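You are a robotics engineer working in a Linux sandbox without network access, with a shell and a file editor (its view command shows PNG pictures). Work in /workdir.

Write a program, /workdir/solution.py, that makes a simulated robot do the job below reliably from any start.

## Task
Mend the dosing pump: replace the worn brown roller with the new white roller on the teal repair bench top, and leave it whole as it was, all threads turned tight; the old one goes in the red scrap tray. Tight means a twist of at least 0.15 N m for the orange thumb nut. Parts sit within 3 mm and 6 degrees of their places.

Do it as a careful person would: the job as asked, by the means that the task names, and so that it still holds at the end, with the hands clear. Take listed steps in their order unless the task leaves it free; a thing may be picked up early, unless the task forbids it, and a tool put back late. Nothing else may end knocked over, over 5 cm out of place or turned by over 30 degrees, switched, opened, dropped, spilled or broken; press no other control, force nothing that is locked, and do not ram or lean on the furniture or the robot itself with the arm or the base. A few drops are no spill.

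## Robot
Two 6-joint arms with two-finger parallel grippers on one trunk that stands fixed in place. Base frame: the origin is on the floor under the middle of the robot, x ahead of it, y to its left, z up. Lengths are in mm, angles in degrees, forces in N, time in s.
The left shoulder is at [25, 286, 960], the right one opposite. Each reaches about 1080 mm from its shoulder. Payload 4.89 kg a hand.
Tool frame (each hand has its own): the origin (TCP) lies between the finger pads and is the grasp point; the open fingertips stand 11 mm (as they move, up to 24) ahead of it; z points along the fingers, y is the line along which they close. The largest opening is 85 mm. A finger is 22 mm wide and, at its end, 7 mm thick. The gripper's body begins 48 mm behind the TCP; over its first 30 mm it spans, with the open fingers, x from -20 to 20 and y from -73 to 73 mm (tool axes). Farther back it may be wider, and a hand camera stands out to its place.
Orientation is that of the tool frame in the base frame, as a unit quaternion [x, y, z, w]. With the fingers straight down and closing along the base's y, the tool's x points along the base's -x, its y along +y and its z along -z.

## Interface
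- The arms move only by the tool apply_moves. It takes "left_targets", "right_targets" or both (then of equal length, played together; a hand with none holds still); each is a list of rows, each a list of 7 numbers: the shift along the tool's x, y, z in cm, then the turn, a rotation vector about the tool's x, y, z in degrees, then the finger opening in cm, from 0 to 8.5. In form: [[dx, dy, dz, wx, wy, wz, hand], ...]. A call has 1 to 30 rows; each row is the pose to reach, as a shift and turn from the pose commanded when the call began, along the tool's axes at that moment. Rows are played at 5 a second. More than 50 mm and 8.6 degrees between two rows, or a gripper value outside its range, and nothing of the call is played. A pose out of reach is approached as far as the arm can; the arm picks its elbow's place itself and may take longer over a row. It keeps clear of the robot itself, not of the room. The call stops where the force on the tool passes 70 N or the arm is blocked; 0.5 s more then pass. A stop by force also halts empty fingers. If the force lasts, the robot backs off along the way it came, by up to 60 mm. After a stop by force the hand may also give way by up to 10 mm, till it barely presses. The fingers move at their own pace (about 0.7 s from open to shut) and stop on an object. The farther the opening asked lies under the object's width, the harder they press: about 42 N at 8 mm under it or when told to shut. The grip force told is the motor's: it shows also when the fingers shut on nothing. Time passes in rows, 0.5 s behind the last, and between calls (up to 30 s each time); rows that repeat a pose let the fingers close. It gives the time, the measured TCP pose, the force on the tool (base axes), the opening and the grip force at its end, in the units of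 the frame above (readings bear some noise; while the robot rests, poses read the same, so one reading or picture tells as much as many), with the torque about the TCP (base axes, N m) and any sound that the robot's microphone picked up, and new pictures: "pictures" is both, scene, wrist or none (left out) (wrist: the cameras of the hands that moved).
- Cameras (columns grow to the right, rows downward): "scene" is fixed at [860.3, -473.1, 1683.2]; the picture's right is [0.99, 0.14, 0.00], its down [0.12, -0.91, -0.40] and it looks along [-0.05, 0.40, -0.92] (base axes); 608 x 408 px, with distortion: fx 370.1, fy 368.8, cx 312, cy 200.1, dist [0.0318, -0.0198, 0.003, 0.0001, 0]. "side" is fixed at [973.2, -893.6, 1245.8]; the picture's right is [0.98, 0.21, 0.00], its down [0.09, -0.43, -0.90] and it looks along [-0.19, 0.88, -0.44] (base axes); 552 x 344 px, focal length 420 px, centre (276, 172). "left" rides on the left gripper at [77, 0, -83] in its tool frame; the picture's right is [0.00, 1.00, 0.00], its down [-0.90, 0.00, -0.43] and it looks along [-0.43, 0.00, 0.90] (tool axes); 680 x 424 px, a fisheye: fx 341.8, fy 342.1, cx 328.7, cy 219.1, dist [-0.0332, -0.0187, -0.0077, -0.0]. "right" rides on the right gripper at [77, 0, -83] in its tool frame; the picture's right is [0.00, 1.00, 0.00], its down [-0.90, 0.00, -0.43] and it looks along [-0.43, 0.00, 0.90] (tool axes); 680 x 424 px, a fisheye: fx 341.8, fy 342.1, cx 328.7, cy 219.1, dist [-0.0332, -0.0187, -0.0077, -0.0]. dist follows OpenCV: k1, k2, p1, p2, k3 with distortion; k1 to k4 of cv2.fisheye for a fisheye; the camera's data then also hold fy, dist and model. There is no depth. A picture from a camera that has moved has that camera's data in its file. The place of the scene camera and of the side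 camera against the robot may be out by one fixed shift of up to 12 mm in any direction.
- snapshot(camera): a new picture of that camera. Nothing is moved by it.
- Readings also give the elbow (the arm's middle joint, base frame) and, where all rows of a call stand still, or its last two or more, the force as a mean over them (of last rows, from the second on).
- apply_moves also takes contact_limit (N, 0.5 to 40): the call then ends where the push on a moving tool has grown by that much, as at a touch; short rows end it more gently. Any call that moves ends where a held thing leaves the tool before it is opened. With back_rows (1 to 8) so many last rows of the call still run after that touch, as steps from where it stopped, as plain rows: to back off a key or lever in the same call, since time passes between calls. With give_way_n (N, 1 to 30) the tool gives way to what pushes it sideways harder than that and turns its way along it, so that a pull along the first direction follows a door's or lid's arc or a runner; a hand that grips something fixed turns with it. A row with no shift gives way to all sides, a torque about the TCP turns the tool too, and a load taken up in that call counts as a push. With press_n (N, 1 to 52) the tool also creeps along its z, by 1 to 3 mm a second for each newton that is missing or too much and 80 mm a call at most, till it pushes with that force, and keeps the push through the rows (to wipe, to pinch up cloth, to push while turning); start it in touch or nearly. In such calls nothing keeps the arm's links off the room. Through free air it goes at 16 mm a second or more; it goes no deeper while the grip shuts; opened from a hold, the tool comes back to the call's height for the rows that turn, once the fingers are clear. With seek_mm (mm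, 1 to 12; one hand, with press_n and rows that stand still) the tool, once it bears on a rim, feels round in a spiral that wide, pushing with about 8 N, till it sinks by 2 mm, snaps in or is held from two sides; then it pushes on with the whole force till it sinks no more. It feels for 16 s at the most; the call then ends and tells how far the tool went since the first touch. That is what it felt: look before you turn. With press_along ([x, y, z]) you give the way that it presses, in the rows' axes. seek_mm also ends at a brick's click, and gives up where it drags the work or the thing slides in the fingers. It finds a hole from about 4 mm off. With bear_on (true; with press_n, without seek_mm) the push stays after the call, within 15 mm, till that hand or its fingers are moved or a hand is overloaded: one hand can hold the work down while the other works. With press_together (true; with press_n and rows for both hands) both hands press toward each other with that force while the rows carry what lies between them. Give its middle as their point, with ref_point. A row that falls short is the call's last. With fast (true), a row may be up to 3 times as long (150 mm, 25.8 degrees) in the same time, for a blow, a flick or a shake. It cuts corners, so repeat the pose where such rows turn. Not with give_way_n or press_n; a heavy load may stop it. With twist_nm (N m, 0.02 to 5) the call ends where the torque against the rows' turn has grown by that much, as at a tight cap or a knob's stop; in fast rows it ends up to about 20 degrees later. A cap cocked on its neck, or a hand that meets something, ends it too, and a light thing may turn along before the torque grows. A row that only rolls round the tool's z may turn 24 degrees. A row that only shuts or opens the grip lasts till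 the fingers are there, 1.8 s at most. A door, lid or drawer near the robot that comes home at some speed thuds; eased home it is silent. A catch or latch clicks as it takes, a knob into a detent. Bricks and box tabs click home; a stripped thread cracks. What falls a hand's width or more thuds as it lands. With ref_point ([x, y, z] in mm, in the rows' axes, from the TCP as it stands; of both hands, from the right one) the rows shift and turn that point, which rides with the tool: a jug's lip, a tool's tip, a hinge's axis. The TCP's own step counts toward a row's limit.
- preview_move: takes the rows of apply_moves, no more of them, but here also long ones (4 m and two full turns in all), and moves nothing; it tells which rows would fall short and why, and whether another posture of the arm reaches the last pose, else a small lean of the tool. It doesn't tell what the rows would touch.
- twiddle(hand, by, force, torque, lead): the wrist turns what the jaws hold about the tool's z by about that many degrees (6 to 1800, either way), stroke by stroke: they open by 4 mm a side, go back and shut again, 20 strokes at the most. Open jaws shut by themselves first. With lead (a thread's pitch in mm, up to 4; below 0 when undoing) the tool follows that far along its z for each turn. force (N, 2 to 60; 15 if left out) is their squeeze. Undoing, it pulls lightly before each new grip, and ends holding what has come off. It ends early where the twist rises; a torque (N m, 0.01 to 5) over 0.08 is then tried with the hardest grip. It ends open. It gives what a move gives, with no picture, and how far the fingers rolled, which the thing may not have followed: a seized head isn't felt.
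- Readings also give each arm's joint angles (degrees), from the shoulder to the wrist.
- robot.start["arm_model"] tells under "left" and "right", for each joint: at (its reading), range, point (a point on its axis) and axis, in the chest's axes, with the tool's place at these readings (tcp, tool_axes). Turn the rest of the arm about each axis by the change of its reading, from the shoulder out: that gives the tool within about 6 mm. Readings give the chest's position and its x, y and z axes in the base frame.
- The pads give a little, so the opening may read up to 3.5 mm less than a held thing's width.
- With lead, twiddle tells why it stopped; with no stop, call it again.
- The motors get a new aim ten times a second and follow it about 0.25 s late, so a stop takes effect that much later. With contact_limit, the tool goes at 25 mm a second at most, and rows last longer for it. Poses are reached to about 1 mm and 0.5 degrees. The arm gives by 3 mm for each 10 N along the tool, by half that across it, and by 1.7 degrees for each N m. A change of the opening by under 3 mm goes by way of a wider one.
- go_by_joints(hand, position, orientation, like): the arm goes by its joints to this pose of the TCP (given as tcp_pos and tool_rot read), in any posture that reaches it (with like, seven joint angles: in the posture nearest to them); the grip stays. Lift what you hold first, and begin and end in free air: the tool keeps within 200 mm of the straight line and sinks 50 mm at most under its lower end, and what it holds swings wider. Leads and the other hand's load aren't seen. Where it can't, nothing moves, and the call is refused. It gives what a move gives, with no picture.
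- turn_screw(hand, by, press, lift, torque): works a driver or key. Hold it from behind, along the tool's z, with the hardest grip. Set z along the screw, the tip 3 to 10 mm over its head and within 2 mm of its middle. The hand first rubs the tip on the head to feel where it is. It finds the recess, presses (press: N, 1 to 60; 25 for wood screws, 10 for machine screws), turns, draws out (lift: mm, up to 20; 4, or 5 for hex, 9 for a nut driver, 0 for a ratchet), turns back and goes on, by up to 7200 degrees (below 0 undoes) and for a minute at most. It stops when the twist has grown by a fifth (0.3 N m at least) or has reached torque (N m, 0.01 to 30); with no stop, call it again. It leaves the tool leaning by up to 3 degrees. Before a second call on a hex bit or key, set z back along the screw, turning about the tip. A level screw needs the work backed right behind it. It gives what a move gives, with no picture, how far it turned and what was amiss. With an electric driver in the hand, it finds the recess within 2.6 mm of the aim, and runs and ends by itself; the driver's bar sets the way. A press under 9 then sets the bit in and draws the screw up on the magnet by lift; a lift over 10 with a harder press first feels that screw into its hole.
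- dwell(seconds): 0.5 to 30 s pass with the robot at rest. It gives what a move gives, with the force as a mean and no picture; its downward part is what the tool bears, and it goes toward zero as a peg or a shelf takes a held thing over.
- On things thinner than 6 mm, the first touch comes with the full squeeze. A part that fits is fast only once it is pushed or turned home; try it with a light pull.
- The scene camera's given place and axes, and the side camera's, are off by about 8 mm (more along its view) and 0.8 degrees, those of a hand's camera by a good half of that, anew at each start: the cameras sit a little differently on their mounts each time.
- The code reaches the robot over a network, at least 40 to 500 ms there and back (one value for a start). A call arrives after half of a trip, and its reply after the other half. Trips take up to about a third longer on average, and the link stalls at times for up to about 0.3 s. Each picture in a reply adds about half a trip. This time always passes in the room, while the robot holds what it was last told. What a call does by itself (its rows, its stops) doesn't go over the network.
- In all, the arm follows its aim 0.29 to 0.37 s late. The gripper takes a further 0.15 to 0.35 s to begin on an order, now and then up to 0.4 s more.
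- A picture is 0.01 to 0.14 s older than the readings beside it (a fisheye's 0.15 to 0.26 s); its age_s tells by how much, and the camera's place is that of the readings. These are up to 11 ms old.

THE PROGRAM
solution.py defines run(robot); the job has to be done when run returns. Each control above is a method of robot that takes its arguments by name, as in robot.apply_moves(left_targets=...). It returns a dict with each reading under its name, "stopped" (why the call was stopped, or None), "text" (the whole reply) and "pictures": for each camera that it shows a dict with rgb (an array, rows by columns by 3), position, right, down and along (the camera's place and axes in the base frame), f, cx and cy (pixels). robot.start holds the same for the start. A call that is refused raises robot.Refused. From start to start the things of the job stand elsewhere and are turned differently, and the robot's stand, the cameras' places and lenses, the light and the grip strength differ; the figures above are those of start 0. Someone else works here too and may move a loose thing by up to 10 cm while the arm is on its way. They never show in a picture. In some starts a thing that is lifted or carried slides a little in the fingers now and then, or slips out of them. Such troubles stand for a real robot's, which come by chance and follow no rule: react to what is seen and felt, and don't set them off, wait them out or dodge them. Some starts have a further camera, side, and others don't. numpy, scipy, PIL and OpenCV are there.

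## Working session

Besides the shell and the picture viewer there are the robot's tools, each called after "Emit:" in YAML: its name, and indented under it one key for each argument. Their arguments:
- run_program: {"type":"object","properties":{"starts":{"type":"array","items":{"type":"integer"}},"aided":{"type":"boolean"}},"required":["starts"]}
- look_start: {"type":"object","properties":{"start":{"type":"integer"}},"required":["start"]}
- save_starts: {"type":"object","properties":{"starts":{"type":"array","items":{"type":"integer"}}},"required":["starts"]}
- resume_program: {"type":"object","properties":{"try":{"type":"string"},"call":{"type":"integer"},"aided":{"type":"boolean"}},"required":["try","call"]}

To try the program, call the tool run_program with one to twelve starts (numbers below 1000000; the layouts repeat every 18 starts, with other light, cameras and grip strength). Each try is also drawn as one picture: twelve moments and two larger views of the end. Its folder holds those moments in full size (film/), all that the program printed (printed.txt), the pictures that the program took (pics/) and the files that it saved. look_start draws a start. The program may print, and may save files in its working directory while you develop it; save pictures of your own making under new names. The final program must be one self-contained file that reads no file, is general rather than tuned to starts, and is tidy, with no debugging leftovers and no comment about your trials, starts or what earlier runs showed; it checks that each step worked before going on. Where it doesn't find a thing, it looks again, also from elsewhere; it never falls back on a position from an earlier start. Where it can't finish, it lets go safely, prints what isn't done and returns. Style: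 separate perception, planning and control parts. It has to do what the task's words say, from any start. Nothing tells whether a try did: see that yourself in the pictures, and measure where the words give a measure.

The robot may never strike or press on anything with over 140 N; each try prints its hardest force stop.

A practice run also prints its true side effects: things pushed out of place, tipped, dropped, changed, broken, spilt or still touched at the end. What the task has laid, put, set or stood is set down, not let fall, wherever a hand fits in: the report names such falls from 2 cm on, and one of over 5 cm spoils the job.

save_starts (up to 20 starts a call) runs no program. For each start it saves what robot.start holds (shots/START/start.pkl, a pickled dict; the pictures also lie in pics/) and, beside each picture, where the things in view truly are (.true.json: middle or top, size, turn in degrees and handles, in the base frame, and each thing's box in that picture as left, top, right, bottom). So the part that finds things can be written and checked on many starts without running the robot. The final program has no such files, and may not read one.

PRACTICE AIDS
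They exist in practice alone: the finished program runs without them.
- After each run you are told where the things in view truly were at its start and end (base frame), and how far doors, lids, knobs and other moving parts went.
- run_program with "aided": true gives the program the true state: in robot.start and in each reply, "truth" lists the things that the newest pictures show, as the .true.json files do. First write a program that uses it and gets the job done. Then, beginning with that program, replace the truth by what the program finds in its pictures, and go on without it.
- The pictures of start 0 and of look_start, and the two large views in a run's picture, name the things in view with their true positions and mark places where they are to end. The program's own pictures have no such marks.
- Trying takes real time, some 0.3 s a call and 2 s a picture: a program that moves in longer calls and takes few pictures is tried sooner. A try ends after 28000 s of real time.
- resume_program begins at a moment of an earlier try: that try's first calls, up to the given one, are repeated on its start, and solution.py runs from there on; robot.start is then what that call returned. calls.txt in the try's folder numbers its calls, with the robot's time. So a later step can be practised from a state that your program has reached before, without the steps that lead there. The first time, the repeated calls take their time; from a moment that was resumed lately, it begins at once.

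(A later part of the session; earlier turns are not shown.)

Emit:
run_program:
  starts: [0,4,15,8]
  aided: true

```text
start 0: the program ran to its end; ended at 1090 s after 701 calls; force stops 0; side effects: none; picture: runs/009_start0/film.png
truly, at the start (base frame, mm): white roller middle [714.0, -9.0, 753.0], turned -55.0 degrees; white roller middle [904.0, -156.0, 786.0], turned -45.0 degrees; blue rotor disc middle [886.0, -151.0, 809.0], turned -45.0 degrees; clear pump cover middle [886.0, -151.0, 810.0], turned -45.0 degrees; orange thumb nut middle [846.0, -111.0, 822.0], turned -45.0 degrees; orange thumb nut middle [926.0, -190.0, 822.0], turned -45.0 degrees; worn brown roller middle [873.0, -164.0, 786.0], turned -45.0 degrees; scrap top [1056.0, -278.0, 744.0], turned -45.0 degrees
truly, at the end (base frame, mm): white roller middle [873.0, -164.0, 786.0], turned -52.0 degrees; white roller middle [904.0, -156.0, 786.0], turned -45.0 degrees; white roller middle [881.0, -132.0, 786.0], turned -45.0 degrees; blue rotor disc middle [885.0, -151.0, 809.0], turned -45.0 degrees; clear pump cover middle [886.0, -150.0, 810.0], turned -45.0 degrees; orange thumb nut middle [846.0, -111.0, 822.0], turned -43.0 degrees; orange thumb nut middle [925.0, -190.0, 822.0], turned -28.0 degrees; worn brown roller middle [1045.0, -283.0, 757.0], turned 68.0 degrees; scrap top [1056.0, -278.0, 744.0], turned -45.0 degrees; dosing pump middle [902.0, -134.0, 783.0], turned -45.0 degrees
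cal [-1.84, 0.67, 4.72, -0.01, 0.22, -0.13] [886.09, -150.61, 739.64] -45.05 0.25
The pump is mended.
calls 701 pics 77 sim 1090.0 wall 2429 cpu 102

start 4: the program ran to its end; ended at 1286 s after 711 calls; force stops 0; side effects: none; picture: runs/009_start4/film.png
truly, at the start (base frame, mm): white roller middle [674.0, -107.0, 753.0], turned 81.0 degrees; white roller middle [846.0, -239.0, 786.0], turned -45.0 degrees; blue rotor disc middle [851.0, -257.0, 809.0], turned -45.0 degrees; clear pump cover middle [851.0, -257.0, 810.0], turned -45.0 degrees; orange thumb nut middle [811.0, -217.0, 822.0], turned -45.0 degrees; orange thumb nut middle [890.0, -296.0, 822.0], turned -45.0 degrees; worn brown roller middle [837.0, -270.0, 786.0], turned -45.0 degrees; scrap top [1020.0, -384.0, 744.0], turned -45.0 degrees
truly, at the end (base frame, mm): white roller middle [837.0, -270.0, 786.0], turned 82.0 degrees; blue rotor disc middle [851.0, -257.0, 809.0], turned -45.0 degrees; clear pump cover middle [851.0, -257.0, 810.0], turned -44.0 degrees; orange thumb nut middle [811.0, -217.0, 822.0], turned -22.0 degrees; orange thumb nut middle [890.0, -297.0, 822.0], turned -21.0 degrees; worn brown roller middle [1025.0, -387.0, 757.0], turned 92.0 degrees; scrap top [1020.0, -384.0, 744.0], turned -45.0 degrees; dosing pump middle [867.0, -240.0, 783.0], turned -45.0 degrees
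cal [1.57, 1.19, -5.55, 0.53, -0.24, -0.03] [850.58, -256.69, 739.4] -44.87 0.29
The pump is mended.
calls 711 pics 77 sim 1286.0 wall 2649 cpu 104

start 15: the program ran to its end; ended at 1631 s after 999 calls; force stops 0; side effects: none; picture: runs/009_start15/film.png
truly, at the start (base frame, mm): white roller middle [805.0, -26.0, 753.0], turned -133.0 degrees; blue rotor disc middle [886.0, -221.0, 809.0], turned -45.0 degrees; clear pump cover middle [886.0, -222.0, 810.0], turned -45.0 degrees; orange thumb nut middle [846.0, -182.0, 822.0], turned -45.0 degrees; orange thumb nut middle [926.0, -261.0, 822.0], turned -45.0 degrees; worn brown roller middle [873.0, -235.0, 786.0], turned -45.0 degrees; scrap top [960.0, -351.0, 744.0], turned 48.0 degrees
truly, at the end (base frame, mm): white roller middle [872.0, -235.0, 786.0], turned -134.0 degrees; blue rotor disc middle [885.0, -222.0, 809.0], turned -45.0 degrees; clear pump cover middle [887.0, -222.0, 810.0], turned -45.0 degrees; orange thumb nut middle [846.0, -182.0, 822.0], turned -18.0 degrees; orange thumb nut middle [926.0, -261.0, 822.0], turned -23.0 degrees; worn brown roller middle [958.0, -356.0, 757.0], turned -86.0 degrees; scrap top [960.0, -351.0, 744.0], turned 48.0 degrees; dosing pump middle [903.0, -205.0, 783.0], turned -45.0 degrees; red scrap tray middle [960.0, -351.0, 753.0], turned 48.0 degrees
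cal [2.79, 0.1, -5.66, -0.47, 0.19, -0.19] [886.12, -221.91, 739.89] -45.01 0.31
Trying again: the rotor disc did not show on its seat.
The pump is mended.
calls 999 pics 90 sim 1630.9 wall 3815 cpu 114

start 8: the program ran to its end; ended at 2001 s after 1031 calls; force stops 0; side effects: none; picture: runs/009_start8/film.png
truly, at the start (base frame, mm): white roller middle [738.0, -116.0, 753.0], turned -123.0 degrees; blue rotor disc middle [886.0, -151.0, 809.0], turned -45.0 degrees; clear pump cover middle [886.0, -151.0, 810.0], turned -45.0 degrees; orange thumb nut middle [846.0, -111.0, 822.0], turned -45.0 degrees; orange thumb nut middle [926.0, -190.0, 822.0], turned -45.0 degrees; worn brown roller middle [873.0, -164.0, 786.0], turned -45.0 degrees; scrap top [1056.0, -278.0, 744.0], turned -45.0 degrees
truly, at the end (base frame, mm): white roller middle [871.0, -164.0, 786.0], turned -124.0 degrees; blue rotor disc middle [884.0, -151.0, 809.0], turned -46.0 degrees; clear pump cover middle [886.0, -150.0, 810.0], turned -46.0 degrees; orange thumb nut middle [846.0, -111.0, 822.0], turned -49.0 degrees; orange thumb nut middle [924.0, -191.0, 822.0], turned -43.0 degrees; worn brown roller middle [1046.0, -282.0, 757.0], turned 69.0 degrees; scrap top [1056.0, -278.0, 744.0], turned -45.0 degrees; dosing pump middle [902.0, -134.0, 783.0], turned -46.0 degrees
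cal [-1.76, -1.01, 2.12, -0.3, 0.01, -0.39] [886.16, -150.53, 739.74] -45.0 0.27
Not done: "fit the right thumb nut" and the steps after it, because the right thumb nut does not come tight.
calls 1031 pics 84 sim 2001.1 wall 4857 cpu 105
```

```bash
cd /workdir/runs; cat ../dev/fake_all.log | grep -v Next; for d in 009_*; do echo $d; grep '^##' $d/log.txt | cut -c1-90; done; ls 009_start0 | head -5; du -sh 009_*
```

```text
The pump is mended.
== 1 (True, [1, 1, 1, 1, 1, 1]) {} sim 622 calls 481 pics 73 seeks 0 cpu 151
The pump is mended.
== 3 (True, [1, 1, 1, 1, 1, 1]) {} sim 620 calls 481 pics 73 seeks 0 cpu 134
The pump is mended.
== 4 (True, [1, 1, 1, 1, 1, 1]) {} sim 659 calls 495 pics 73 seeks 0 cpu 113
The pump is mended.
== 5 (True, [1, 1, 1, 1, 1, 1]) {} sim 624 calls 481 pics 73 seeks 0 cpu 117
The pump is mended.
== 6 (True, [1, 1, 1, 1, 1, 1]) {} sim 617 calls 474 pics 73 seeks 0 cpu 115
The pump is mended.
== 7 (True, [1, 1, 1, 1, 1, 1]) {} sim 614 calls 469 pics 73 seeks 0 cpu 115
The pump is mended.
== 8 (True, [1, 1, 1, 1, 1, 1]) {} sim 618 calls 473 pics 73 seeks 0 cpu 122
The pump is mended.
== 9 (True, [1, 1, 1, 1, 1, 1]) {} sim 624 calls 479 pics 73 seeks 0 cpu 132
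The pump is mended.
== 10 (True, [1, 1, 1, 1, 1, 1]) {} sim 615 calls 474 pics 73 seeks 0 cpu 115
The pump is mended.
== 11 (True, [1, 1, 1, 1, 1, 1]) {} sim 617 calls 474 pics 73 seeks 0 cpu 103
The pump is mended.
== 12 (True, [1, 1, 1, 1, 1, 1]) {} sim 620 calls 479 pics 73 seeks 0 cpu 97
The pump is mended.
== 13 (True, [1, 1, 1, 1, 1, 1]) {} sim 624 calls 482 pics 73 seeks 0 cpu 99
The pump is mended.
== 14 (True, [1, 1, 1, 1, 1, 1]) {} sim 626 calls 487 pics 73 seeks 0 cpu 112
The pump is mended.
== 15 (True, [1, 1, 1, 1, 1, 1]) {} sim 629 calls 487 pics 73 seeks 0 cpu 106
The pump is mended.
== 16 (True, [1, 1, 1, 1, 1, 1]) {} sim 627 calls 476 pics 73 seeks 0 cpu 123
The pump is mended.
== 17 (True, [1, 1, 1, 1, 1, 1]) {} sim 626 calls 485 pics 73 seeks 0 cpu 120
The pump is mended.
== 2 (True, [1, 1, 1, 1, 1, 1]) {} sim 616 calls 474 pics 73 seeks 0 cpu 117
009_start0
## 0 t=0 Next: find the pump, the tray and the new roller.
## 33 t=67.9 Next: take off the left thumb nut.
## 101 t=196.8 Next: take off the right thumb nut.
## 178 t=332.7 Next: take off the cover.
## 198 t=378.1 Next: take off the rotor disc.
## 220 t=424.7 Next: put the worn roller in the scrap tray.
## 246 t=471.7 Next: fit the white roller.
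## 272 t=513.1 Next: fit the rotor disc.
## 306 t=558.3 Next: fit the cover.
## 332 t=596.4 Next: fit the left thumb nut.
## 562 t=891.9 Next: fit the right thumb nut.
## 698 t=1083.2 The pump is mended.
009_start15
## 0 t=0 Next: find the pump, the tray and the new roller.
## 34 t=79.3 Next: take off the left thumb nut.
## 123 t=250.1 Next: take off the right thumb nut.
## 213 t=418.3 Next: take off the cover.
## 230 t=464.2 Next: take off the rotor disc.
## 251 t=514.8 Next: put the worn roller in the scrap tray.
## 271 t=548.8 Next: fit the white roller.
## 298 t=596.8 Next: fit the rotor disc.
## 331 t=648.2 Trying again: the rotor disc did not show on its seat.
## 370 t=712.5 Next: fit the cover.
## 401 t=761.9 Next: fit the left thumb nut.
## 665 t=1144.3 Next: fit the right thumb nut.
## 996 t=1623.4 The pump is mended.
009_start4
## 0 t=0 Next: find the pump, the tray and the new roller.
## 34 t=82.0 Next: take off the left thumb nut.
## 111 t=242.4 Next: take off the right thumb nut.
## 201 t=413.2 Next: take off the cover.
## 221 t=463.9 Next: take off the rotor disc.
## 244 t=516.8 Next: put the worn roller in the scrap tray.
## 266 t=567.6 Next: fit the white roller.
## 294 t=619.1 Next: fit the rotor disc.
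## 326 t=665.8 Next: fit the cover.
## 353 t=712.2 Next: fit the left thumb nut.
## 530 t=992.0 Next: fit the right thumb nut.
## 708 t=1276.9 The pump is mended.
009_start8
## 0 t=0 Next: find the pump, the tray and the new roller.
## 34 t=86.6 Next: take off the left thumb nut.
## 114 t=269.2 Next: take off the right thumb nut.
## 192 t=445.4 Next: take off the cover.
## 209 t=496.0 Next: take off the rotor disc.
## 230 t=552.7 Next: put the worn roller in the scrap tray.
## 256 t=613.9 Next: fit the white roller.
## 281 t=665.8 Next: fit the rotor disc.
## 313 t=725.4 Next: fit the cover.
## 339 t=776.8 Next: fit the left thumb nut.
## 477 t=1037.4 Next: fit the right thumb nut.
## 1027 t=1989.8 Not done: "fit the right thumb nut" and the steps after it, because the r
calls.txt
film
film.png
log.txt
pics
59M	009_start0
71M	009_start15
58M	009_start4
62M	009_start8
```

```bash
cd /workdir/runs; sed -n '/take off the left/,/take off the right/p' 009_start0/log.txt | cut -c1-230 | head -75
```

```text
## 33 t=67.9 Next: take off the left thumb nut.
      ~ white roller err [0.3, -0.1, -0.3] yaw 0.0 tilt 0.0/0 | pump [886.1, -150.6, 739.6] -45.05 bias [0.08, 0.21, -0.69]
34 t=76.1 apply (19, [-16.6, -2.43, -4.47, 0.14, 0.03, 125.78, 3.6])  -> [846.5, -111.8, 865.6] J7 168.0 w 36.0 F [-0.6, -0.9, 0.1] T [0.01, 0.0, -0.01] 
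  > regrip left thumb nut 0.0 168
35 t=77.0 apply (1, [0.0, 0.0, 0.0, 0.0, 0.0, 0.0, 3.6])  -> [846.4, -111.7, 865.7] J7 168.0 w 36.0 F [0.2, -0.3, 0.2] T [-0.02, 0.02, 0.0] 
36 t=78.0 dwell  {'seconds': 0.5} -> [846.4, -111.7, 865.6] J7 168.0 w 36.0 F [0.7, 0.1, 0.4] T [0.01, 0.01, 0.0] 
37 snapshot right
  > track_pump 
  < track_pump True cpu 0.2
      ~ left thumb nut err [0.5, -0.0, -0.9] yaw 0.0 tilt 0.0/0 | pump [886.1, -150.7, 739.6] -45.05 bias [0.04, 0.23, -0.71]
38 t=79.7 apply (3, [0.03, -0.03, 1.49, -0.16, 0.2, -0.07, 3.6]) {'contact_limit': 6} -> [846.4, -111.8, 850.9] J7 168.0 w 36.0 F [0.2, -0.7, 0.0] T [0.0, -0.02, 0.0] 
39 t=80.9 apply (3, [0.03, -0.04, 0.62, -0.16, 0.2, -0.07, 3.6]) {'contact_limit': 6} -> [846.2, -110.6, 845.4] J7 168.0 w 36.0 F [-0.1, 0.4, 0.1] T [0.03, 0.01, -0.04] 
40 t=82.0 apply (2, [-0.01, 0.07, 0.37, -0.06, -0.25, 0.04, 3.6]) {'contact_limit': 6} -> [847.2, -111.5, 841.1] J7 168.1 w 36.0 F [1.1, 0.1, 0.7] T [0.0, -0.01, 0.02] 
41 t=83.1 apply (2, [-0.06, -0.05, -0.06, 0.38, -0.15, 0.04, 3.6]) {'contact_limit': 6} -> [846.4, -110.7, 841.4] J7 168.0 w 36.0 F [-0.2, -0.5, -0.4] T [0.01, -0.01, 0.0] 
42 t=84.2 apply (2, [-0.02, 0.05, -0.03, -0.16, 0.2, 0.04, 3.6]) {'contact_limit': 6} -> [846.3, -111.8, 842.4] J7 168.0 w 36.0 F [0.0, 0.3, 0.3] T [0.02, 0.01, -0.02] 
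43 t=85.3 apply (2, [0.04, -0.04, 0.07, -0.16, 0.2, 0.04, 3.6]) {'contact_limit': 6} -> [846.0, -111.0, 841.4] J7 168.0 w 36.0 F [0.1, 0.3, -0.3] T [0.01, -0.02, 0.01] 
44 t=86.4 apply (2, [0.03, 0.04, -0.03, -0.04, -0.36, 0.04, 3.6]) {'contact_limit': 6} -> [847.2, -111.6, 841.3] J7 168.1 w 36.0 F [0.3, -0.2, 0.5] T [0.0, -0.02, 0.01] 
45 t=87.5 apply (2, [-0.05, -0.06, -0.04, 0.29, 0.3, 0.04, 3.6]) {'contact_limit': 6} -> [846.2, -111.0, 842.5] J7 168.0 w 36.0 F [-0.8, -0.3, 0.9] T [-0.01, 0.0, 0.0] 
46 t=88.9 apply (1, [0.0, 0.0, 0.0, 0.0, 0.0, 0.0, 0.0])  -> [846.3, -111.3, 842.6] J7 168.0 w 25.2 F [0.7, -2.4, 2.1] T [-0.18, -0.03, 0.02] 
47 t=92.6 apply (15, [0.0, 0.0, -0.09, 0.0, 0.0, 24.0, 0.0])  -> [846.5, -111.4, 843.5] J7 -167.9 w 24.9 F [0.5, 0.8, -0.7] T [0.06, -0.02, -0.02] 
  > regrip left thumb nut 0.93 168
48 t=94.3 apply (1, [0.0, 0.0, 0.0, 0.0, 0.0, 0.0, 3.6])  -> [846.5, -111.4, 843.5] J7 -168.0 w 36.0 F [-0.2, 0.3, 0.0] T [0.01, -0.02, 0.05] 
49 t=98.0 apply (15, [0.0, 0.0, 0.0, 0.0, 0.0, -24.0, 3.6])  -> [846.3, -110.8, 842.8] J7 168.1 w 36.0 F [-0.7, 1.0, 0.1] T [0.02, -0.03, -0.03] 
50 t=99.1 dwell  {'seconds': 0.5} -> [846.3, -110.9, 843.5] J7 168.1 w 36.0 F [0.3, -0.4, 0.6] T [0.04, 0.02, 0.01] 
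51 snapshot right
  > track_pump 
  < track_pump True cpu 0.2
      ~ left thumb nut err [0.4, -0.0, -1.9] yaw 0.0 tilt 0.0/0 | pump [886.0, -150.6, 739.6] -45.06 bias [0.02, 0.26, -0.69]
52 t=100.5 apply (2, [-0.01, 0.04, 0.09, 0.02, -0.11, 0.04, 3.6]) {'contact_limit': 6} -> [846.4, -111.8, 842.6] J7 168.0 w 36.0 F [0.0, 0.3, 0.0] T [-0.01, -0.01, 0.01] 
53 t=101.6 apply (2, [0.02, -0.05, -0.0, 0.02, -0.11, 0.04, 3.6]) {'contact_limit': 6} -> [846.1, -110.8, 842.4] J7 168.1 w 36.0 F [-0.5, 0.5, -1.5] T [0.0, -0.01, 0.02] 
54 t=102.7 apply (2, [0.01, 0.05, -0.02, 0.02, -0.11, 0.04, 3.6]) {'contact_limit': 6} -> [846.5, -111.5, 842.4] J7 168.0 w 36.0 F [-0.6, -0.4, -0.4] T [-0.01, -0.05, 0.02] 
55 t=104.0 apply (1, [0.0, 0.0, 0.0, 0.0, 0.0, 0.0, 0.0])  -> [846.4, -111.1, 842.5] J7 168.0 w 26.3 F [-0.3, 0.8, 0.5] T [0.04, 0.01, 0.0] 
56 t=107.6 apply (15, [0.0, 0.0, -0.09, 0.0, 0.0, 24.0, 0.0])  -> [846.1, -111.2, 843.3] J7 -167.9 w 26.3 F [-0.5, 0.4, 0.2] T [-0.06, -0.04, 0.03] 
  > regrip left thumb nut 1.87 168
57 t=108.9 apply (1, [0.0, 0.0, 0.0, 0.0, 0.0, 0.0, 3.6])  -> [846.1, -111.2, 843.3] J7 -167.9 w 35.8 F [0.6, 0.1, 0.4] T [0.03, 0.0, -0.01] 
58 t=112.6 apply (15, [0.0, 0.0, 0.0, 0.0, 0.0, -24.1, 3.6])  -> [846.4, -111.2, 843.5] J7 168.2 w 35.8 F [0.5, -0.6, -0.5] T [0.02, 0.0, 0.02] 
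59 t=113.7 dwell  {'seconds': 0.5} -> [846.4, -111.1, 843.5] J7 168.0 w 35.8 F [0.8, -0.3, -0.3] T [0.02, 0.0, 0.02] 
60 snapshot right
  > track_pump 
  < track_pump True cpu 0.2
      ~ left thumb nut err [0.5, -0.0, -2.9] yaw -0.0 tilt 0.0/0 | pump [886.0, -150.7, 739.6] -45.07 bias [0.05, 0.24, -0.71]
61 t=115.3 apply (1, [0.0, 0.0, 0.0, 0.0, 0.0, 0.0, 0.0])  -> [846.4, -111.1, 843.5] J7 168.0 w 25.5 F [-0.3, -0.1, 0.3] T [0.02, -0.01, 0.0] 
62 t=119.1 apply (15, [0.0, 0.0, -0.09, 0.0, 0.0, 24.0, 0.0])  -> [846.5, -111.4, 844.4] J7 -168.0 w 25.5 F [-0.3, 0.2, 0.1] T [0.02, 0.03, -0.02] 
  > regrip left thumb nut 2.8 168
63 t=120.5 apply (1, [0.0, 0.0, 0.0, 0.0, 0.0, 0.0, 3.6])  -> [846.5, -111.4, 844.5] J7 -168.0 w 36.3 F [-0.4, 0.1, -0.6] T [-0.01, 0.01, 0.02] 
64 t=124.2 apply (15, [0.0, 0.0, 0.0, 0.0, 0.0, -24.0, 3.6])  -> [846.6, -111.6, 844.5] J7 168.1 w 36.3 F [0.6, -0.1, 0.4] T [0.03, -0.01, -0.03] 
65 t=125.2 dwell  {'seconds': 0.5} -> [846.5, -111.5, 844.4] J7 167.9 w 36.3 F [-0.4, -0.1, -0.7] T [-0.02, 0.0, -0.01] 
66 snapshot right
  > track_pump 
  < track_pump True cpu 0.2
      ~ left thumb nut err [0.3, -0.1, -3.9] yaw -0.0 tilt 0.0/0 | pump [885.9, -150.7, 739.6] -45.07 bias [-0.0, 0.3, -0.73]
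67 t=127.0 apply (1, [0.0, 0.0, 0.0, 0.0, 0.0, 0.0, 0.0])  -> [846.4, -111.4, 844.5] J7 167.8 w 24.8 F [0.0, -0.3, 1.0] T [-0.04, 0.05, 0.02] 
68 t=130.7 apply (15, [0.0, 0.0, -0.09, 0.0, 0.0, 24.2, 0.0])  -> [846.3, -111.1, 845.3] J7 -167.8 w 24.8 F [0.9, -0.6, -0.5] T [0.01, 0.01, 0.0] 
  > regrip left thumb nut 3.73 168
69 t=132.0 apply (1, [0.0, 0.0, 0.0, 0.0, 0.0, 0.0, 3.6])  -> [846.3, -111.1, 845.3] J7 -167.8 w 35.9 F [-0.5, -0.2, -0.7] T [-0.01, -0.02, 0.01] 
70 t=135.7 apply (15, [0.0, 0.0, 0.0, 0.0, 0.0, -24.2, 3.6])  -> [846.4, -111.2, 845.3] J7 168.1 w 35.9 F [0.3, -0.2, -0.7] T [0.0, 0.02, -0.02] 
71 t=136.8 dwell  {'seconds': 0.5} -> [846.3, -111.1, 845.1] J7 167.9 w 35.9 F [0.2, -0.4, -1.1] T [0.03, 0.0, 0.01] 
72 snapshot right
  > track_pump 
  < track_pump True cpu 0.2
      ~ left thumb nut err [0.3, -0.0, -4.9] yaw 0.0 tilt 0.0/0 | pump [885.8, -150.7, 739.6] -45.07 bias [0.01, 0.3, -0.66]
73 t=138.6 apply (1, [0.0, 0.0, 0.0, 0.0, 0.0, 0.0, 0.0])  -> [846.3, -111.1, 845.2] J7 167.9 w 26.1 F [-0.4, -0.1, 0.0] T [0.02, 0.03, 0.0] 
74 t=142.3 apply (15, [0.0, 0.0, -0.09, 0.0, 0.0, 24.1, 0.0])  -> [846.4, -111.3, 846.2] J7 -167.9 w 26.1 F [-0.5, -0.3, 0.2] T [0.03, 0.01, -0.01] 
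  > regrip left thumb nut 4.66 168
75 t=143.6 apply (1, [0.0, 0.0, 0.0, 0.0, 0.0, 0.0, 3.6])  -> [846.4, -111.3, 846.2] J7 -168.0 w 36.5 F [0.1, -0.4, -0.2] T [0.03, -0.02, -0.01] 
76 t=147.3 apply (15, [0.0, 0.0, 0.0, 0.0, 0.0, -24.0, 3.6])  -> [846.4, -111.4, 846.0] J7 168.3 w 36.5 F [0.3, 0.0, 0.2] T [0.0, 0.02, 0.03] 
77 t=148.3 dwell  {'seconds': 0.5} -> [846.3, -111.4, 845.9] J7 168.1 w 36.5 F [0.0, -0.1, 0.3] T [0.0, 0.01, 0.03] 
78 snapshot right
  > track_pump 
  < track_pump True cpu 0.2
      ~ left thumb nut err [0.4, -0.1, -5.9] yaw 0.0 tilt 0.0/0 | pump [885.9, -150.7, 739.6] -45.08 bias [0.01, 0.33, -0.65]
79 t=150.2 apply (1, [0.0, 0.0, 0.0, 0.0, 0.0, 0.0, 0.0])  -> [846.3, -111.4, 846.0] J7 168.1 w 25.7 F [0.1, -1.0, -0.9] T [-0.02, -0.04, 0.0] 
80 t=153.8 apply (15, [0.0, 0.0, -0.09, 0.0, 0.0, 23.9, 0.0])  -> [846.4, -111.1, 847.0] J7 -168.1 w 25.7 F [-0.8, -0.2, -0.7] T [0.04, 0.01, 0.0] 
  > comes_off 8
81 t=155.1 apply (6, [-0.0, -0.0, -0.8, 0.0, 0.0, 0.0, 0.0]) {'contact_limit': 4} -> [846.4, -111.1, 847.0] J7 -168.0 w 25.7 F [0.2, -0.8, -0.5] T [0.0, -0.02, 0.04] STOP stopped in row 3 (right hand): the force on the tool change
```

```bash
cd /workdir/runs; sed -n '/fit the left/,/fit the right/p' 009_start0/log.txt | grep -v "contact_limit': 6}" | grep -v -e snapshot -e track_pump -e '> twist'| cut -c1-200 | sed 's/ F \[[^]]*\]//' | sed -n '18,190p'
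```

```text
345 t=613.4 apply (5, [-0.01, -0.0, -1.7, 0.0, 0.0, 0.0, 0.0]) {'contact_limit': 8} -> [772.8, -94.2, 784.2] J7 0.3 w 24.7 T [0.01, -0.01, -0.03] 
  > insert left thumb nut
346 t=614.5 dwell  {'seconds': 0.5} -> [772.8, -94.2, 784.3] J7 0.3 w 24.7 T [-0.03, 0.03, -0.01] 
  > has_slid 
    match orange 1.0
    in_hand [-0.4, 0.0, 0.6] [0.0, -0.3, 0.1]
  < has_slid False cpu 0.2
      ~ HELD left thumb nut err [0.0, 0.1, 0.1] yaw -0.0 tilt 0.0/0 | pump [886.4, -150.6, 739.6] -45.07 bias [0.25, 0.31, -0.83]
348 t=617.9 apply (8, [-6.75, -3.5, -8.08, -0.12, -0.02, -30.45, 0.0])  -> [846.1, -112.1, 865.0] J7 -32.4 w 24.7 T [0.01, 0.0, -0.02] 
349 t=619.0 dwell  {'seconds': 0.5} -> [846.0, -112.1, 865.1] J7 -32.4 w 24.7 T [-0.02, 0.0, 0.0] 
  > has_slid 
    match orange 0.98
    in_hand [-0.7, 0.0, 1.0] [-0.0, -0.4, -0.0]
  < has_slid False cpu 0.1
      ~ HELD left thumb nut err [0.3, 0.1, -0.1] yaw -0.0 tilt 0.3/0 | pump [886.3, -150.5, 739.6] -45.06 bias [0.24, 0.33, -0.8]
351 t=620.9 apply (3, [-0.11, 0.03, 0.68, -0.27, -0.1, -0.27, 0.0]) {'contact_limit': 4} -> [846.9, -111.0, 858.4] J7 -32.5 w 24.7 T [0.0, -0.02, 0.0] 
352 t=622.0 apply (2, [0.04, 0.01, 0.31, 0.15, 0.07, -0.27, 0.0]) {'contact_limit': 4} -> [847.0, -111.1, 855.4] J7 -33.0 w 24.7 T [0.0, -0.04, 0.01] 
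358 t=629.4 apply (8, [0.01, -0.0, 1.12, 0.0, 0.0, 0.0, 0.0]) {'contact_limit': 4} -> [846.3, -111.0, 847.8] J7 -33.0 w 24.7 T [-0.02, 0.02, -0.02] STOP stopped in row 7 (right han
  < insert 0.4703548480806603 cpu 1.7
  > start_thread left thumb nut
359 t=631.3 apply (6, [0.01, 0.01, 0.0, -0.0, -0.0, -135.0, 0.0])  -> [846.2, -110.8, 847.6] J7 -167.5 w 25.8 T [0.0, 0.0, -0.26] 
360 t=632.2 apply (1, [0.0, -0.0, 0.07, 0.0, 0.0, 0.0, 0.0])  -> [846.2, -110.8, 847.6] J7 -167.8 w 25.8 T [-0.18, -0.04, -0.19] 
361 t=635.9 apply (15, [0.0, 0.0, 0.09, 0.0, 0.0, -24.2, 0.0]) {'twist_nm': 0.12} -> [846.1, -111.2, 846.5] J7 167.7 w 25.8 T [-0.34, -0.05, 0.02] 
  > comes_off 5
362 t=637.3 apply (4, [0.0, -0.0, -0.5, 0.0, 0.0, 0.0, 0.0]) {'contact_limit': 4} -> [846.0, -111.2, 846.5] J7 167.6 w 25.8 T [-0.23, -0.02, 0.01] STOP stopped in row 4 (right hand
  < comes_off False cpu 0.0
  > regrip left thumb nut 5.07 -168
363 t=638.6 apply (1, [0.0, 0.0, 0.0, 0.0, 0.0, 0.0, 3.6])  -> [846.2, -111.1, 846.6] J7 168.0 w 36.5 T [-0.03, 0.03, 0.0] 
364 t=642.2 apply (15, [0.0, 0.0, 0.0, 0.0, 0.0, 24.0, 3.6])  -> [846.2, -110.7, 846.7] J7 -168.2 w 36.5 T [0.0, -0.02, -0.03] 
365 t=643.3 dwell  {'seconds': 0.5} -> [846.3, -110.7, 846.8] J7 -168.0 w 36.5 T [-0.02, 0.0, 0.04] 
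      ~ left thumb nut err [0.8, 0.2, -5.9] yaw -0.0 tilt 0.0/0 | pump [886.1, -150.5, 739.6] -45.03 bias [0.19, 0.29, -0.78]
372 t=650.5 apply (1, [0.0, 0.0, 0.0, 0.0, 0.0, 0.0, 0.0])  -> [846.3, -111.2, 847.3] J7 -168.1 w 25.0 T [0.01, 0.02, -0.02] 
373 t=654.2 apply (15, [0.0, 0.0, 0.09, 0.0, 0.0, -23.9, 0.0]) {'twist_nm': 0.12} -> [846.5, -111.0, 846.3] J7 168.4 w 25.0 T [0.0, 0.0, 0.05] 
  > regrip left thumb nut 4.13 -168
374 t=655.5 apply (1, [0.0, 0.0, 0.0, 0.0, 0.0, 0.0, 3.6])  -> [846.6, -111.0, 846.3] J7 168.3 w 35.5 T [0.0, 0.02, -0.01] 
375 t=659.2 apply (15, [0.0, 0.0, 0.0, 0.0, 0.0, 23.7, 3.6])  -> [846.8, -112.1, 846.0] J7 -168.2 w 35.5 T [0.03, -0.01, 0.0] 
376 t=660.2 dwell  {'seconds': 0.5} -> [846.8, -112.1, 845.8] J7 -168.0 w 35.5 T [-0.01, 0.02, -0.01] 
      ~ left thumb nut err [0.8, 0.2, -4.9] yaw -0.0 tilt 0.0/0 | pump [886.0, -150.4, 739.6] -45.01 bias [0.1, 0.29, -0.73]
379 t=662.9 apply (1, [0.0, 0.0, 0.0, 0.0, 0.0, 0.0, 0.0])  -> [846.5, -111.0, 845.9] J7 -167.9 w 26.1 T [0.03, -0.02, -0.02] 
380 t=666.5 apply (15, [0.0, 0.0, 0.09, 0.0, 0.0, -24.1, 0.0]) {'twist_nm': 0.12} -> [846.7, -110.9, 845.0] J7 167.9 w 26.1 T [0.16, 0.06, -0.02] 
  > regrip left thumb nut 3.2 -168
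381 t=667.8 apply (1, [0.0, 0.0, 0.0, 0.0, 0.0, 0.0, 3.6])  -> [845.9, -110.7, 845.3] J7 168.0 w 36.8 T [0.03, -0.01, -0.01] 
382 t=671.5 apply (15, [0.0, 0.0, 0.0, 0.0, 0.0, 24.0, 3.6])  -> [846.2, -110.6, 845.6] J7 -168.3 w 36.8 T [-0.02, 0.01, 0.0] 
383 t=672.6 dwell  {'seconds': 0.5} -> [846.4, -110.5, 845.4] J7 -168.1 w 36.8 T [0.0, 0.0, 0.0] 
      ~ left thumb nut err [0.8, 0.2, -3.9] yaw -0.0 tilt 0.0/0 | pump [886.0, -150.3, 739.6] -44.95 bias [0.04, 0.3, -0.75]
390 t=679.5 apply (1, [0.0, 0.0, 0.0, 0.0, 0.0, 0.0, 0.0])  -> [846.2, -111.2, 843.9] J7 -168.2 w 25.4 T [-0.04, 0.01, 0.0] 
391 t=683.2 apply (15, [0.0, 0.0, 0.09, 0.0, 0.0, -23.8, 0.0]) {'twist_nm': 0.12} -> [846.4, -111.2, 842.8] J7 168.2 w 25.4 T [-0.23, -0.05, 0.01] 
  > regrip left thumb nut 2.27 -168
392 t=684.5 apply (1, [0.0, 0.0, 0.0, 0.0, 0.0, 0.0, 3.6])  -> [846.0, -110.2, 843.9] J7 168.2 w 36.5 T [0.0, 0.0, 0.01] 
393 t=688.2 apply (15, [0.0, 0.0, 0.0, 0.0, 0.0, 23.8, 3.6])  -> [846.0, -110.4, 843.7] J7 -168.2 w 36.5 T [0.01, 0.0, -0.02] 
394 t=689.2 dwell  {'seconds': 0.5} -> [846.0, -110.4, 843.5] J7 -168.0 w 36.5 T [-0.02, -0.04, -0.02] 
      ~ left thumb nut err [0.8, 0.2, -2.9] yaw -0.0 tilt 0.0/0 | pump [886.0, -150.3, 739.6] -44.97 bias [0.04, 0.33, -0.77]
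401 t=696.2 apply (1, [0.0, 0.0, 0.0, 0.0, 0.0, 0.0, 0.0])  -> [846.5, -111.0, 844.2] J7 -168.0 w 24.8 T [-0.05, -0.01, 0.02] 
402 t=699.9 apply (15, [0.0, 0.0, 0.09, 0.0, 0.0, -24.0, 0.0]) {'twist_nm': 0.12} -> [846.3, -110.8, 843.1] J7 168.1 w 24.8 T [-0.02, 0.01, 0.02] 
  > regrip left thumb nut 1.33 -168
403 t=701.2 apply (1, [0.0, 0.0, 0.0, 0.0, 0.0, 0.0, 3.6])  -> [846.3, -110.8, 843.2] J7 168.2 w 35.9 T [-0.02, 0.0, -0.01] 
404 t=704.9 apply (15, [0.0, 0.0, 0.0, 0.0, 0.0, 23.8, 3.6])  -> [846.7, -110.5, 843.6] J7 -168.3 w 35.9 T [-0.02, 0.0, 0.03] 
405 t=705.9 dwell  {'seconds': 0.5} -> [846.7, -110.5, 843.6] J7 -168.1 w 35.9 T [0.01, 0.01, -0.01] 
      ~ left thumb nut err [0.8, 0.2, -1.9] yaw -0.0 tilt 0.0/0 | pump [886.1, -150.4, 739.6] -44.94 bias [0.04, 0.26, -0.78]
409 t=710.4 apply (1, [0.0, 0.0, 0.0, 0.0, 0.0, 0.0, 0.0])  -> [845.8, -111.2, 843.0] J7 -168.2 w 26.2 T [-0.09, 0.03, -0.02] 
410 t=714.1 apply (15, [0.0, 0.0, 0.09, 0.0, 0.0, -23.8, 0.0]) {'twist_nm': 0.12} -> [845.9, -111.4, 842.2] J7 168.1 w 26.2 T [0.04, -0.05, 0.01] 
  > regrip left thumb nut 0.4 -168
411 t=715.4 apply (1, [0.0, 0.0, 0.0, 0.0, 0.0, 0.0, 3.6])  -> [845.7, -110.3, 841.9] J7 168.4 w 35.6 T [-0.03, -0.01, 0.0] 
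412 t=719.2 apply (15, [0.0, 0.0, 0.0, 0.0, 0.0, 23.6, 3.6])  -> [846.2, -110.6, 841.9] J7 -168.4 w 35.6 T [-0.02, 0.01, -0.02] 
413 t=720.2 dwell  {'seconds': 0.5} -> [846.2, -110.7, 841.8] J7 -168.3 w 35.6 T [0.02, -0.02, 0.01] 
      ~ left thumb nut err [0.8, 0.2, -0.9] yaw -0.0 tilt 0.0/0 | pump [886.0, -150.4, 739.6] -44.95 bias [0.01, 0.28, -0.75]
419 t=726.1 apply (1, [0.0, 0.0, 0.0, 0.0, 0.0, 0.0, 0.0])  -> [846.4, -110.9, 841.9] J7 -168.4 w 25.7 T [0.02, 0.0, 0.0] 
420 t=728.4 apply (15, [0.0, 0.0, 0.09, 0.0, 0.0, -23.6, 0.0]) {'twist_nm': 0.12} -> [846.4, -110.8, 841.4] J7 -14.9 w 24.4 T [-0.07, -0.04, -0.21] STOP stopped in row 9 (right hand
  > pull_tight left thumb nut 0
421 t=729.6 apply (1, [0.0, 0.0, 0.0, 0.0, 0.0, 0.0, 3.6])  -> [846.4, -110.9, 841.4] J7 -15.8 w 35.7 T [0.02, 0.0, -0.01] 
  > regrip left thumb nut 0 -15.8
422 t=730.5 apply (1, [0.0, 0.0, 0.0, 0.0, 0.0, 0.0, 3.6])  -> [846.4, -110.8, 841.4] J7 -15.8 w 35.7 T [0.0, 0.01, 0.01] 
423 t=731.6 dwell  {'seconds': 0.5} -> [846.4, -110.8, 841.4] J7 -15.8 w 35.7 T [-0.04, 0.01, -0.03] 
      ~ left thumb nut err [0.8, 0.2, -0.9] yaw -0.0 tilt 0.0/0 | pump [886.2, -150.3, 739.6] -45.03 bias [0.03, 0.26, -0.65]
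425 t=733.3 apply (1, [0.0, 0.0, 0.0, 0.0, 0.0, 0.0, 0.0])  -> [846.4, -110.8, 841.5] J7 -15.8 w 24.9 T [-0.16, -0.04, -0.01] 
426 t=734.4 dwell  {'seconds': 0.5} -> [846.4, -110.8, 841.4] J7 -15.8 w 24.9 T [-0.08, -0.02, 0.04] 
427 t=735.6 dwell  {'seconds': 0.5} -> [846.4, -110.9, 841.4] J7 -15.8 w 24.9 T [-0.07, -0.07, 0.02] 
428 t=736.7 dwell  {'seconds': 0.5} -> [846.4, -110.9, 841.3] J7 -15.8 w 24.9 T [-0.2, 0.0, 0.09] 
  < twist 0.049999999999999996 cpu 0.0
429 t=738.4 apply (5, [0.0, 0.0, 0.0, 0.0, 0.0, 8.0, 0.0])  -> [846.4, -110.8, 841.3] J7 -8.5 w 24.9 T [-0.3, -0.08, 0.24] 
430 t=739.4 dwell  {'seconds': 0.5} -> [846.2, -111.1, 841.5] J7 -8.3 w 24.9 T [-0.19, -0.15, 0.2] 
431 t=740.5 dwell  {'seconds': 0.5} -> [846.2, -111.1, 841.5] J7 -8.2 w 24.9 T [-0.33, -0.08, 0.16] 
432 t=741.5 dwell  {'seconds': 0.5} -> [846.2, -111.1, 841.5] J7 -8.2 w 24.9 T [-0.26, -0.07, 0.16] 
  < twist 0.17333333333333334 cpu 0.0
433 t=743.0 apply (4, [0.0, 0.0, 0.0, 0.0, 0.0, 7.33, 0.0])  -> [846.2, -111.1, 841.5] J7 -1.3 w 24.9 T [0.22, 0.04, 0.34] 
434 t=744.1 dwell  {'seconds': 0.5} -> [846.2, -111.1, 841.4] J7 -1.0 w 24.9 T [0.32, 0.05, 0.09] 
435 t=745.1 dwell  {'seconds': 0.5} -> [846.2, -111.1, 841.4] J7 -0.9 w 24.9 T [0.18, 0.14, 0.05] 
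436 t=746.2 dwell  {'seconds': 0.5} -> [846.2, -111.1, 841.4] J7 -0.9 w 24.9 T [-0.31, -0.02, 0.2] 
  < twist 0.11333333333333334 cpu 0.0
437 t=747.9 apply (5, [0.0, 0.0, 0.0, 0.0, 0.0, 8.0, 0.0])  -> [846.2, -111.1, 841.4] J7 6.3 w 24.9 T [0.07, -0.09, 0.45] 
438 t=748.9 dwell  {'seconds': 0.5} -> [846.2, -111.1, 841.4] J7 6.8 w 24.9 T [-0.06, -0.1, 0.38] 
439 t=750.0 dwell  {'seconds': 0.5} -> [846.2, -111.1, 841.4] J7 7.0 w 24.9 T [0.01, -0.12, 0.24] 
440 t=751.0 dwell  {'seconds': 0.5} -> [846.2, -111.1, 841.4] J7 7.0 w 24.9 T [0.34, -0.03, 0.09] 
  < twist 0.23666666666666666 cpu 0.0
441 t=752.3 apply (3, [0.0, 0.0, 0.0, 0.0, 0.0, 4.17, 0.0])  -> [846.3, -111.1, 841.3] J7 10.5 w 25.1 T [-0.02, -0.04, 0.61] 
442 t=753.4 dwell  {'seconds': 0.5} -> [846.2, -111.1, 841.3] J7 11.0 w 25.1 T [-0.32, -0.01, 0.33] 
443 t=754.4 dwell  {'seconds': 0.5} -> [846.2, -111.1, 841.3] J7 11.1 w 25.1 T [0.13, -0.17, 0.29] 
444 t=755.5 dwell  {'seconds': 0.5} -> [846.2, -111.1, 841.3] J7 11.2 w 25.1 T [0.15, 0.09, 0.09] 
  < twist 0.23666666666666666 cpu 0.0
445 t=756.8 apply (3, [0.0, 0.0, 0.0, 0.0, 0.0, 4.17, 0.0])  -> [846.3, -111.1, 841.3] J7 14.4 w 25.1 T [0.06, -0.02, 0.57] 
446 t=757.8 dwell  {'seconds': 0.5} -> [846.3, -111.1, 841.3] J7 14.9 w 25.1 T [0.21, 0.0, 0.26] 
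447 t=758.9 dwell  {'seconds': 0.5} -> [846.3, -111.1, 841.3] J7 15.0 w 25.1 T [-0.23, 0.11, 0.25] 
448 t=759.9 dwell  {'seconds': 0.5} -> [846.3, -111.1, 841.3] J7 15.1 w 25.1 T [-0.18, -0.08, 0.26] 
  < twist 0.25666666666666665 cpu 0.0
449 t=761.0 apply (2, [0.0, 0.0, 0.0, 0.0, 0.0, 3.17, 0.0])  -> [846.2, -111.1, 841.2] J7 17.8 w 25.2 T [0.09, -0.04, 0.55] 
450 t=762.0 dwell  {'seconds': 0.5} -> [846.2, -111.1, 841.2] J7 18.2 w 25.2 T [0.32, 0.0, 0.24] 
451 t=763.1 dwell  {'seconds': 0.5} -> [846.2, -111.1, 841.2] J7 18.3 w 25.2 T [-0.32, 0.11, 0.26] 
452 t=764.2 dwell  {'seconds': 0.5} -> [846.2, -111.1, 841.2] J7 18.4 w 25.2 T [0.22, -0.17, 0.2] 
  < twist 0.2333333333333333 cpu 0.0
453 t=765.4 apply (3, [0.0, 0.0, 0.0, 0.0, 0.0, 4.33, 0.0])  -> [846.3, -111.2, 841.2] J7 22.1 w 25.2 T [0.13, -0.06, 0.48] 
454 t=766.5 dwell  {'seconds': 0.5} -> [846.2, -111.1, 841.1] J7 22.5 w 25.2 T [-0.11, 0.18, 0.15] 
455 t=767.5 dwell  {'seconds': 0.5} -> [846.2, -111.1, 841.1] J7 22.6 w 25.2 T [-0.03, -0.11, 0.21] 
456 t=768.6 dwell  {'seconds': 0.5} -> [846.2, -111.1, 841.1] J7 22.8 w 25.2 T [-0.19, 0.01, 0.24] 
  < twist 0.19999999999999998 cpu 0.0
457 t=771.0 apply (4, [0.0, 0.0, 0.0, 0.0, 0.0, 6.0, 0.0])  -> [846.1, -111.1, 841.2] J7 28.6 w 26.0 T [-0.18, 0.01, 0.25] 
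458 t=772.0 dwell  {'seconds': 0.5} -> [846.1, -111.1, 841.2] J7 28.7 w 26.0 T [0.3, -0.07, 0.03] 
459 t=773.1 dwell  {'seconds': 0.5} -> [846.1, -111.1, 841.2] J7 28.8 w 26.0 T [0.27, -0.08, 0.04] 
460 t=774.1 dwell  {'seconds': 0.5} -> [846.1, -111.1, 841.3] J7 28.8 w 26.0 T [0.2, -0.16, 0.11] 
  < twist 0.06 cpu 0.0
461 t=775.8 apply (5, [0.0, 0.0, 0.0, 0.0, 0.0, 8.0, 0.0])  -> [846.6, -111.3, 841.5] J7 36.6 w 25.6 T [0.02, -0.01, 0.26] 
462 t=776.9 dwell  {'seconds': 0.5} -> [846.6, -111.3, 841.5] J7 36.9 w 25.6 T [0.0, -0.09, 0.21] 
463 t=777.9 dwell  {'seconds': 0.5} -> [846.6, -111.3, 841.5] J7 37.1 w 25.6 T [0.17, 0.01, -0.03] 
464 t=779.0 dwell  {'seconds': 0.5} -> [846.6, -111.3, 841.5] J7 37.2 w 25.6 T [-0.27, 0.12, -0.06] 
  < twist 0.04 cpu 0.0
465 t=780.7 apply (5, [0.0, 0.0, 0.0, 0.0, 0.0, 8.0, 0.0])  -> [846.7, -111.4, 841.7] J7 45.0 w 25.5 T [0.01, 0.05, 0.04] 
466 t=781.7 dwell  {'seconds': 0.5} -> [846.7, -111.4, 841.7] J7 45.2 w 25.5 T [0.08, -0.12, 0.04] 
467 t=782.8 dwell  {'seconds': 0.5} -> [846.7, -111.4, 841.8] J7 45.3 w 25.5 T [0.32, -0.05, -0.19] 
468 t=783.9 dwell  {'seconds': 0.5} -> [846.7, -111.4, 841.8] J7 45.3 w 25.5 T [-0.2, 0.16, -0.16] 
  < twist -0.10333333333333333 cpu 0.0
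469 t=785.5 apply (5, [0.0, 0.0, 0.0, 0.0, 0.0, 8.0, 0.0])  -> [846.4, -111.3, 841.9] J7 52.1 w 25.5 T [-0.09, 0.12, 0.53] 
470 t=786.6 dwell  {'seconds': 0.5} -> [846.4, -111.4, 841.9] J7 52.5 w 25.5 T [0.14, -0.36, 0.36] 
471 t=787.6 dwell  {'seconds': 0.5} -> [846.4, -111.4, 841.9] J7 52.7 w 25.5 T [0.16, -0.3, 0.25] 
472 t=788.7 dwell  {'seconds': 0.5} -> [846.4, -111.4, 841.9] J7 52.7 w 25.5 T [0.14, -0.37, 0.2] 
  < twist 0.27 cpu 0.0
473 t=789.8 apply (2, [0.0, 0.0, 0.0, 0.0, 0.0, 3.0, 0.0])  -> [846.3, -111.2, 841.9] J7 54.9 w 25.5 T [0.1, 0.0, 0.52] 
474 t=790.8 dwell  {'seconds': 0.5} -> [846.3, -111.3, 842.0] J7 55.3 w 25.5 T [-0.17, 0.29, 0.34] 
475 t=791.9 dwell  {'seconds': 0.5} -> [846.3, -111.2, 842.0] J7 55.5 w 25.5 T [0.04, 0.2, 0.21] 
476 t=792.9 dwell  {'seconds': 0.5} -> [846.3, -111.2, 842.0] J7 55.6 w 25.5 T [0.17, 0.04, 0.18] 
  < twist 0.24333333333333332 cpu 0.0
  < pull_tight False cpu 0.4
  > regrip left thumb nut 0 -168
477 t=795.1 apply (1, [0.0, 0.0, 0.0, 0.0, 0.0, 0.0, 3.6])  -> [846.3, -111.2, 841.9] J7 56.1 w 36.0 T [-0.02, 0.01, -0.01] 
478 t=797.8 apply (10, [0.0, 0.0, 0.0, 0.0, 0.0, 135.9, 3.6])  -> [846.2, -111.1, 841.9] J7 -167.9 w 36.0 T [-0.02, -0.02, -0.01] 
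479 t=798.8 dwell  {'seconds': 0.5} -> [846.2, -111.1, 841.8] J7 -167.7 w 36.0 T [-0.01, -0.01, -0.01] 
      ~ left thumb nut err [0.8, 0.2, -0.9] yaw -0.0 tilt 0.0/0 | pump [886.2, -150.3, 739.6] -44.97 bias [0.07, 0.31, -0.67]
482 t=801.5 apply (1, [0.0, 0.0, 0.0, 0.0, 0.0, 0.0, 0.0])  -> [846.3, -111.2, 841.9] J7 -168.1 w 24.9 T [0.12, 0.04, 0.04] 
483 t=802.4 apply (15, [0.0, 0.0, 0.09, 0.0, 0.0, -23.9, 0.0]) {'twist_nm': 0.12} -> [846.3, -111.2, 841.8] J7 -165.1 w 24.9 T [0.01, 0.0, -0.41] STOP stopped in row 2 (right hand):
  > pull_tight left thumb nut 0
484 t=803.9 apply (1, [0.0, 0.0, 0.0, 0.0, 0.0, 0.0, 3.6])  -> [846.3, -111.2, 841.9] J7 -166.7 w 36.0 T [0.01, 0.0, 0.01] 
  > regrip left thumb nut 0 -166.7
485 t=804.8 apply (1, [0.0, 0.0, 0.0, 0.0, 0.0, 0.0, 3.6])  -> [846.3, -111.2, 841.9] J7 -166.7 w 36.0 T [0.01, 0.04, 0.02] 
486 t=805.8 dwell  {'seconds': 0.5} -> [846.3, -111.2, 841.9] J7 -166.7 w 36.0 T [-0.01, 0.0, -0.01] 
      ~ left thumb nut err [0.8, 0.2, -0.9] yaw -0.0 tilt 0.0/0 | pump [886.1, -150.3, 739.6] -44.94 bias [0.1, 0.36, -0.7]
488 t=807.4 apply (1, [0.0, 0.0, 0.0, 0.0, 0.0, 0.0, 0.0])  -> [846.3, -111.2, 841.9] J7 -166.7 w 24.5 T [-0.36, -0.02, 0.03] 
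489 t=808.5 dwell  {'seconds': 0.5} -> [846.3, -111.2, 841.9] J7 -166.6 w 24.5 T [0.11, 0.07, 0.04] 
490 t=809.5 dwell  {'seconds': 0.5} -> [846.3, -111.2, 841.9] J7 -166.6 w 24.5 T [-0.33, -0.09, 0.01] 
491 t=810.6 dwell  {'seconds': 0.5} -> [846.3, -111.2, 841.9] J7 -166.6 w 24.5 T [-0.36, -0.14, -0.02] 
  < twist 0.01 cpu 0.0
492 t=812.2 apply (5, [0.0, 0.0, 0.0, 0.0, 0.0, 8.0, 0.0])  -> [846.3, -111.2, 841.8] J7 -159.8 w 24.9 T [-0.13, 0.1, 0.48] 
493 t=813.3 dwell  {'seconds': 0.5} -> [846.3, -111.2, 841.8] J7 -159.4 w 24.9 T [0.24, -0.18, 0.31] 
494 t=814.3 dwell  {'seconds': 0.5} -> [846.3, -111.2, 841.8] J7 -159.3 w 24.9 T [-0.29, 0.0, 0.3] 
495 t=815.4 dwell  {'seconds': 0.5} -> [846.3, -111.2, 841.8] J7 -159.2 w 24.9 T [-0.11, 0.17, 0.15] 
  < twist 0.25333333333333335 cpu 0.0
496 t=816.5 apply (2, [0.0, 0.0, 0.0, 0.0, 0.0, 3.0, 0.0])  -> [846.3, -111.2, 841.7] J7 -156.8 w 25.7 T [-0.06, 0.03, 0.53] 
497 t=817.5 dwell  {'seconds': 0.5} -> [846.3, -111.2, 841.7] J7 -156.3 w 25.7 T [0.13, -0.13, 0.34] 
498 t=818.6 dwell  {'seconds': 0.5} -> [846.3, -111.2, 841.7] J7 -156.2 w 25.7 T [-0.26, 0.15, 0.21] 
499 t=819.6 dwell  {'seconds': 0.5} -> [846.3, -111.2, 841.7] J7 -156.1 w 25.7 T [0.06, 0.1, 0.09] 
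  < twist 0.21333333333333335 cpu 0.0
500 t=820.7 apply (2, [0.0, 0.0, 0.0, 0.0, 0.0, 3.33, 0.0])  -> [846.3, -111.2, 841.6] J7 -153.1 w 25.7 T [-0.14, 0.03, 0.47] 
501 t=821.8 dwell  {'seconds': 0.5} -> [846.3, -111.2, 841.6] J7 -152.8 w 25.7 T [-0.34, 0.13, 0.21] 
502 t=822.8 dwell  {'seconds': 0.5} -> [846.3, -111.2, 841.6] J7 -152.6 w 25.7 T [-0.21, 0.0, 0.22] 
503 t=823.9 dwell  {'seconds': 0.5} -> [846.3, -111.2, 841.6] J7 -152.5 w 25.7 T [-0.25, 0.14, 0.1] 
  < twist 0.17666666666666667 cpu 0.0
```

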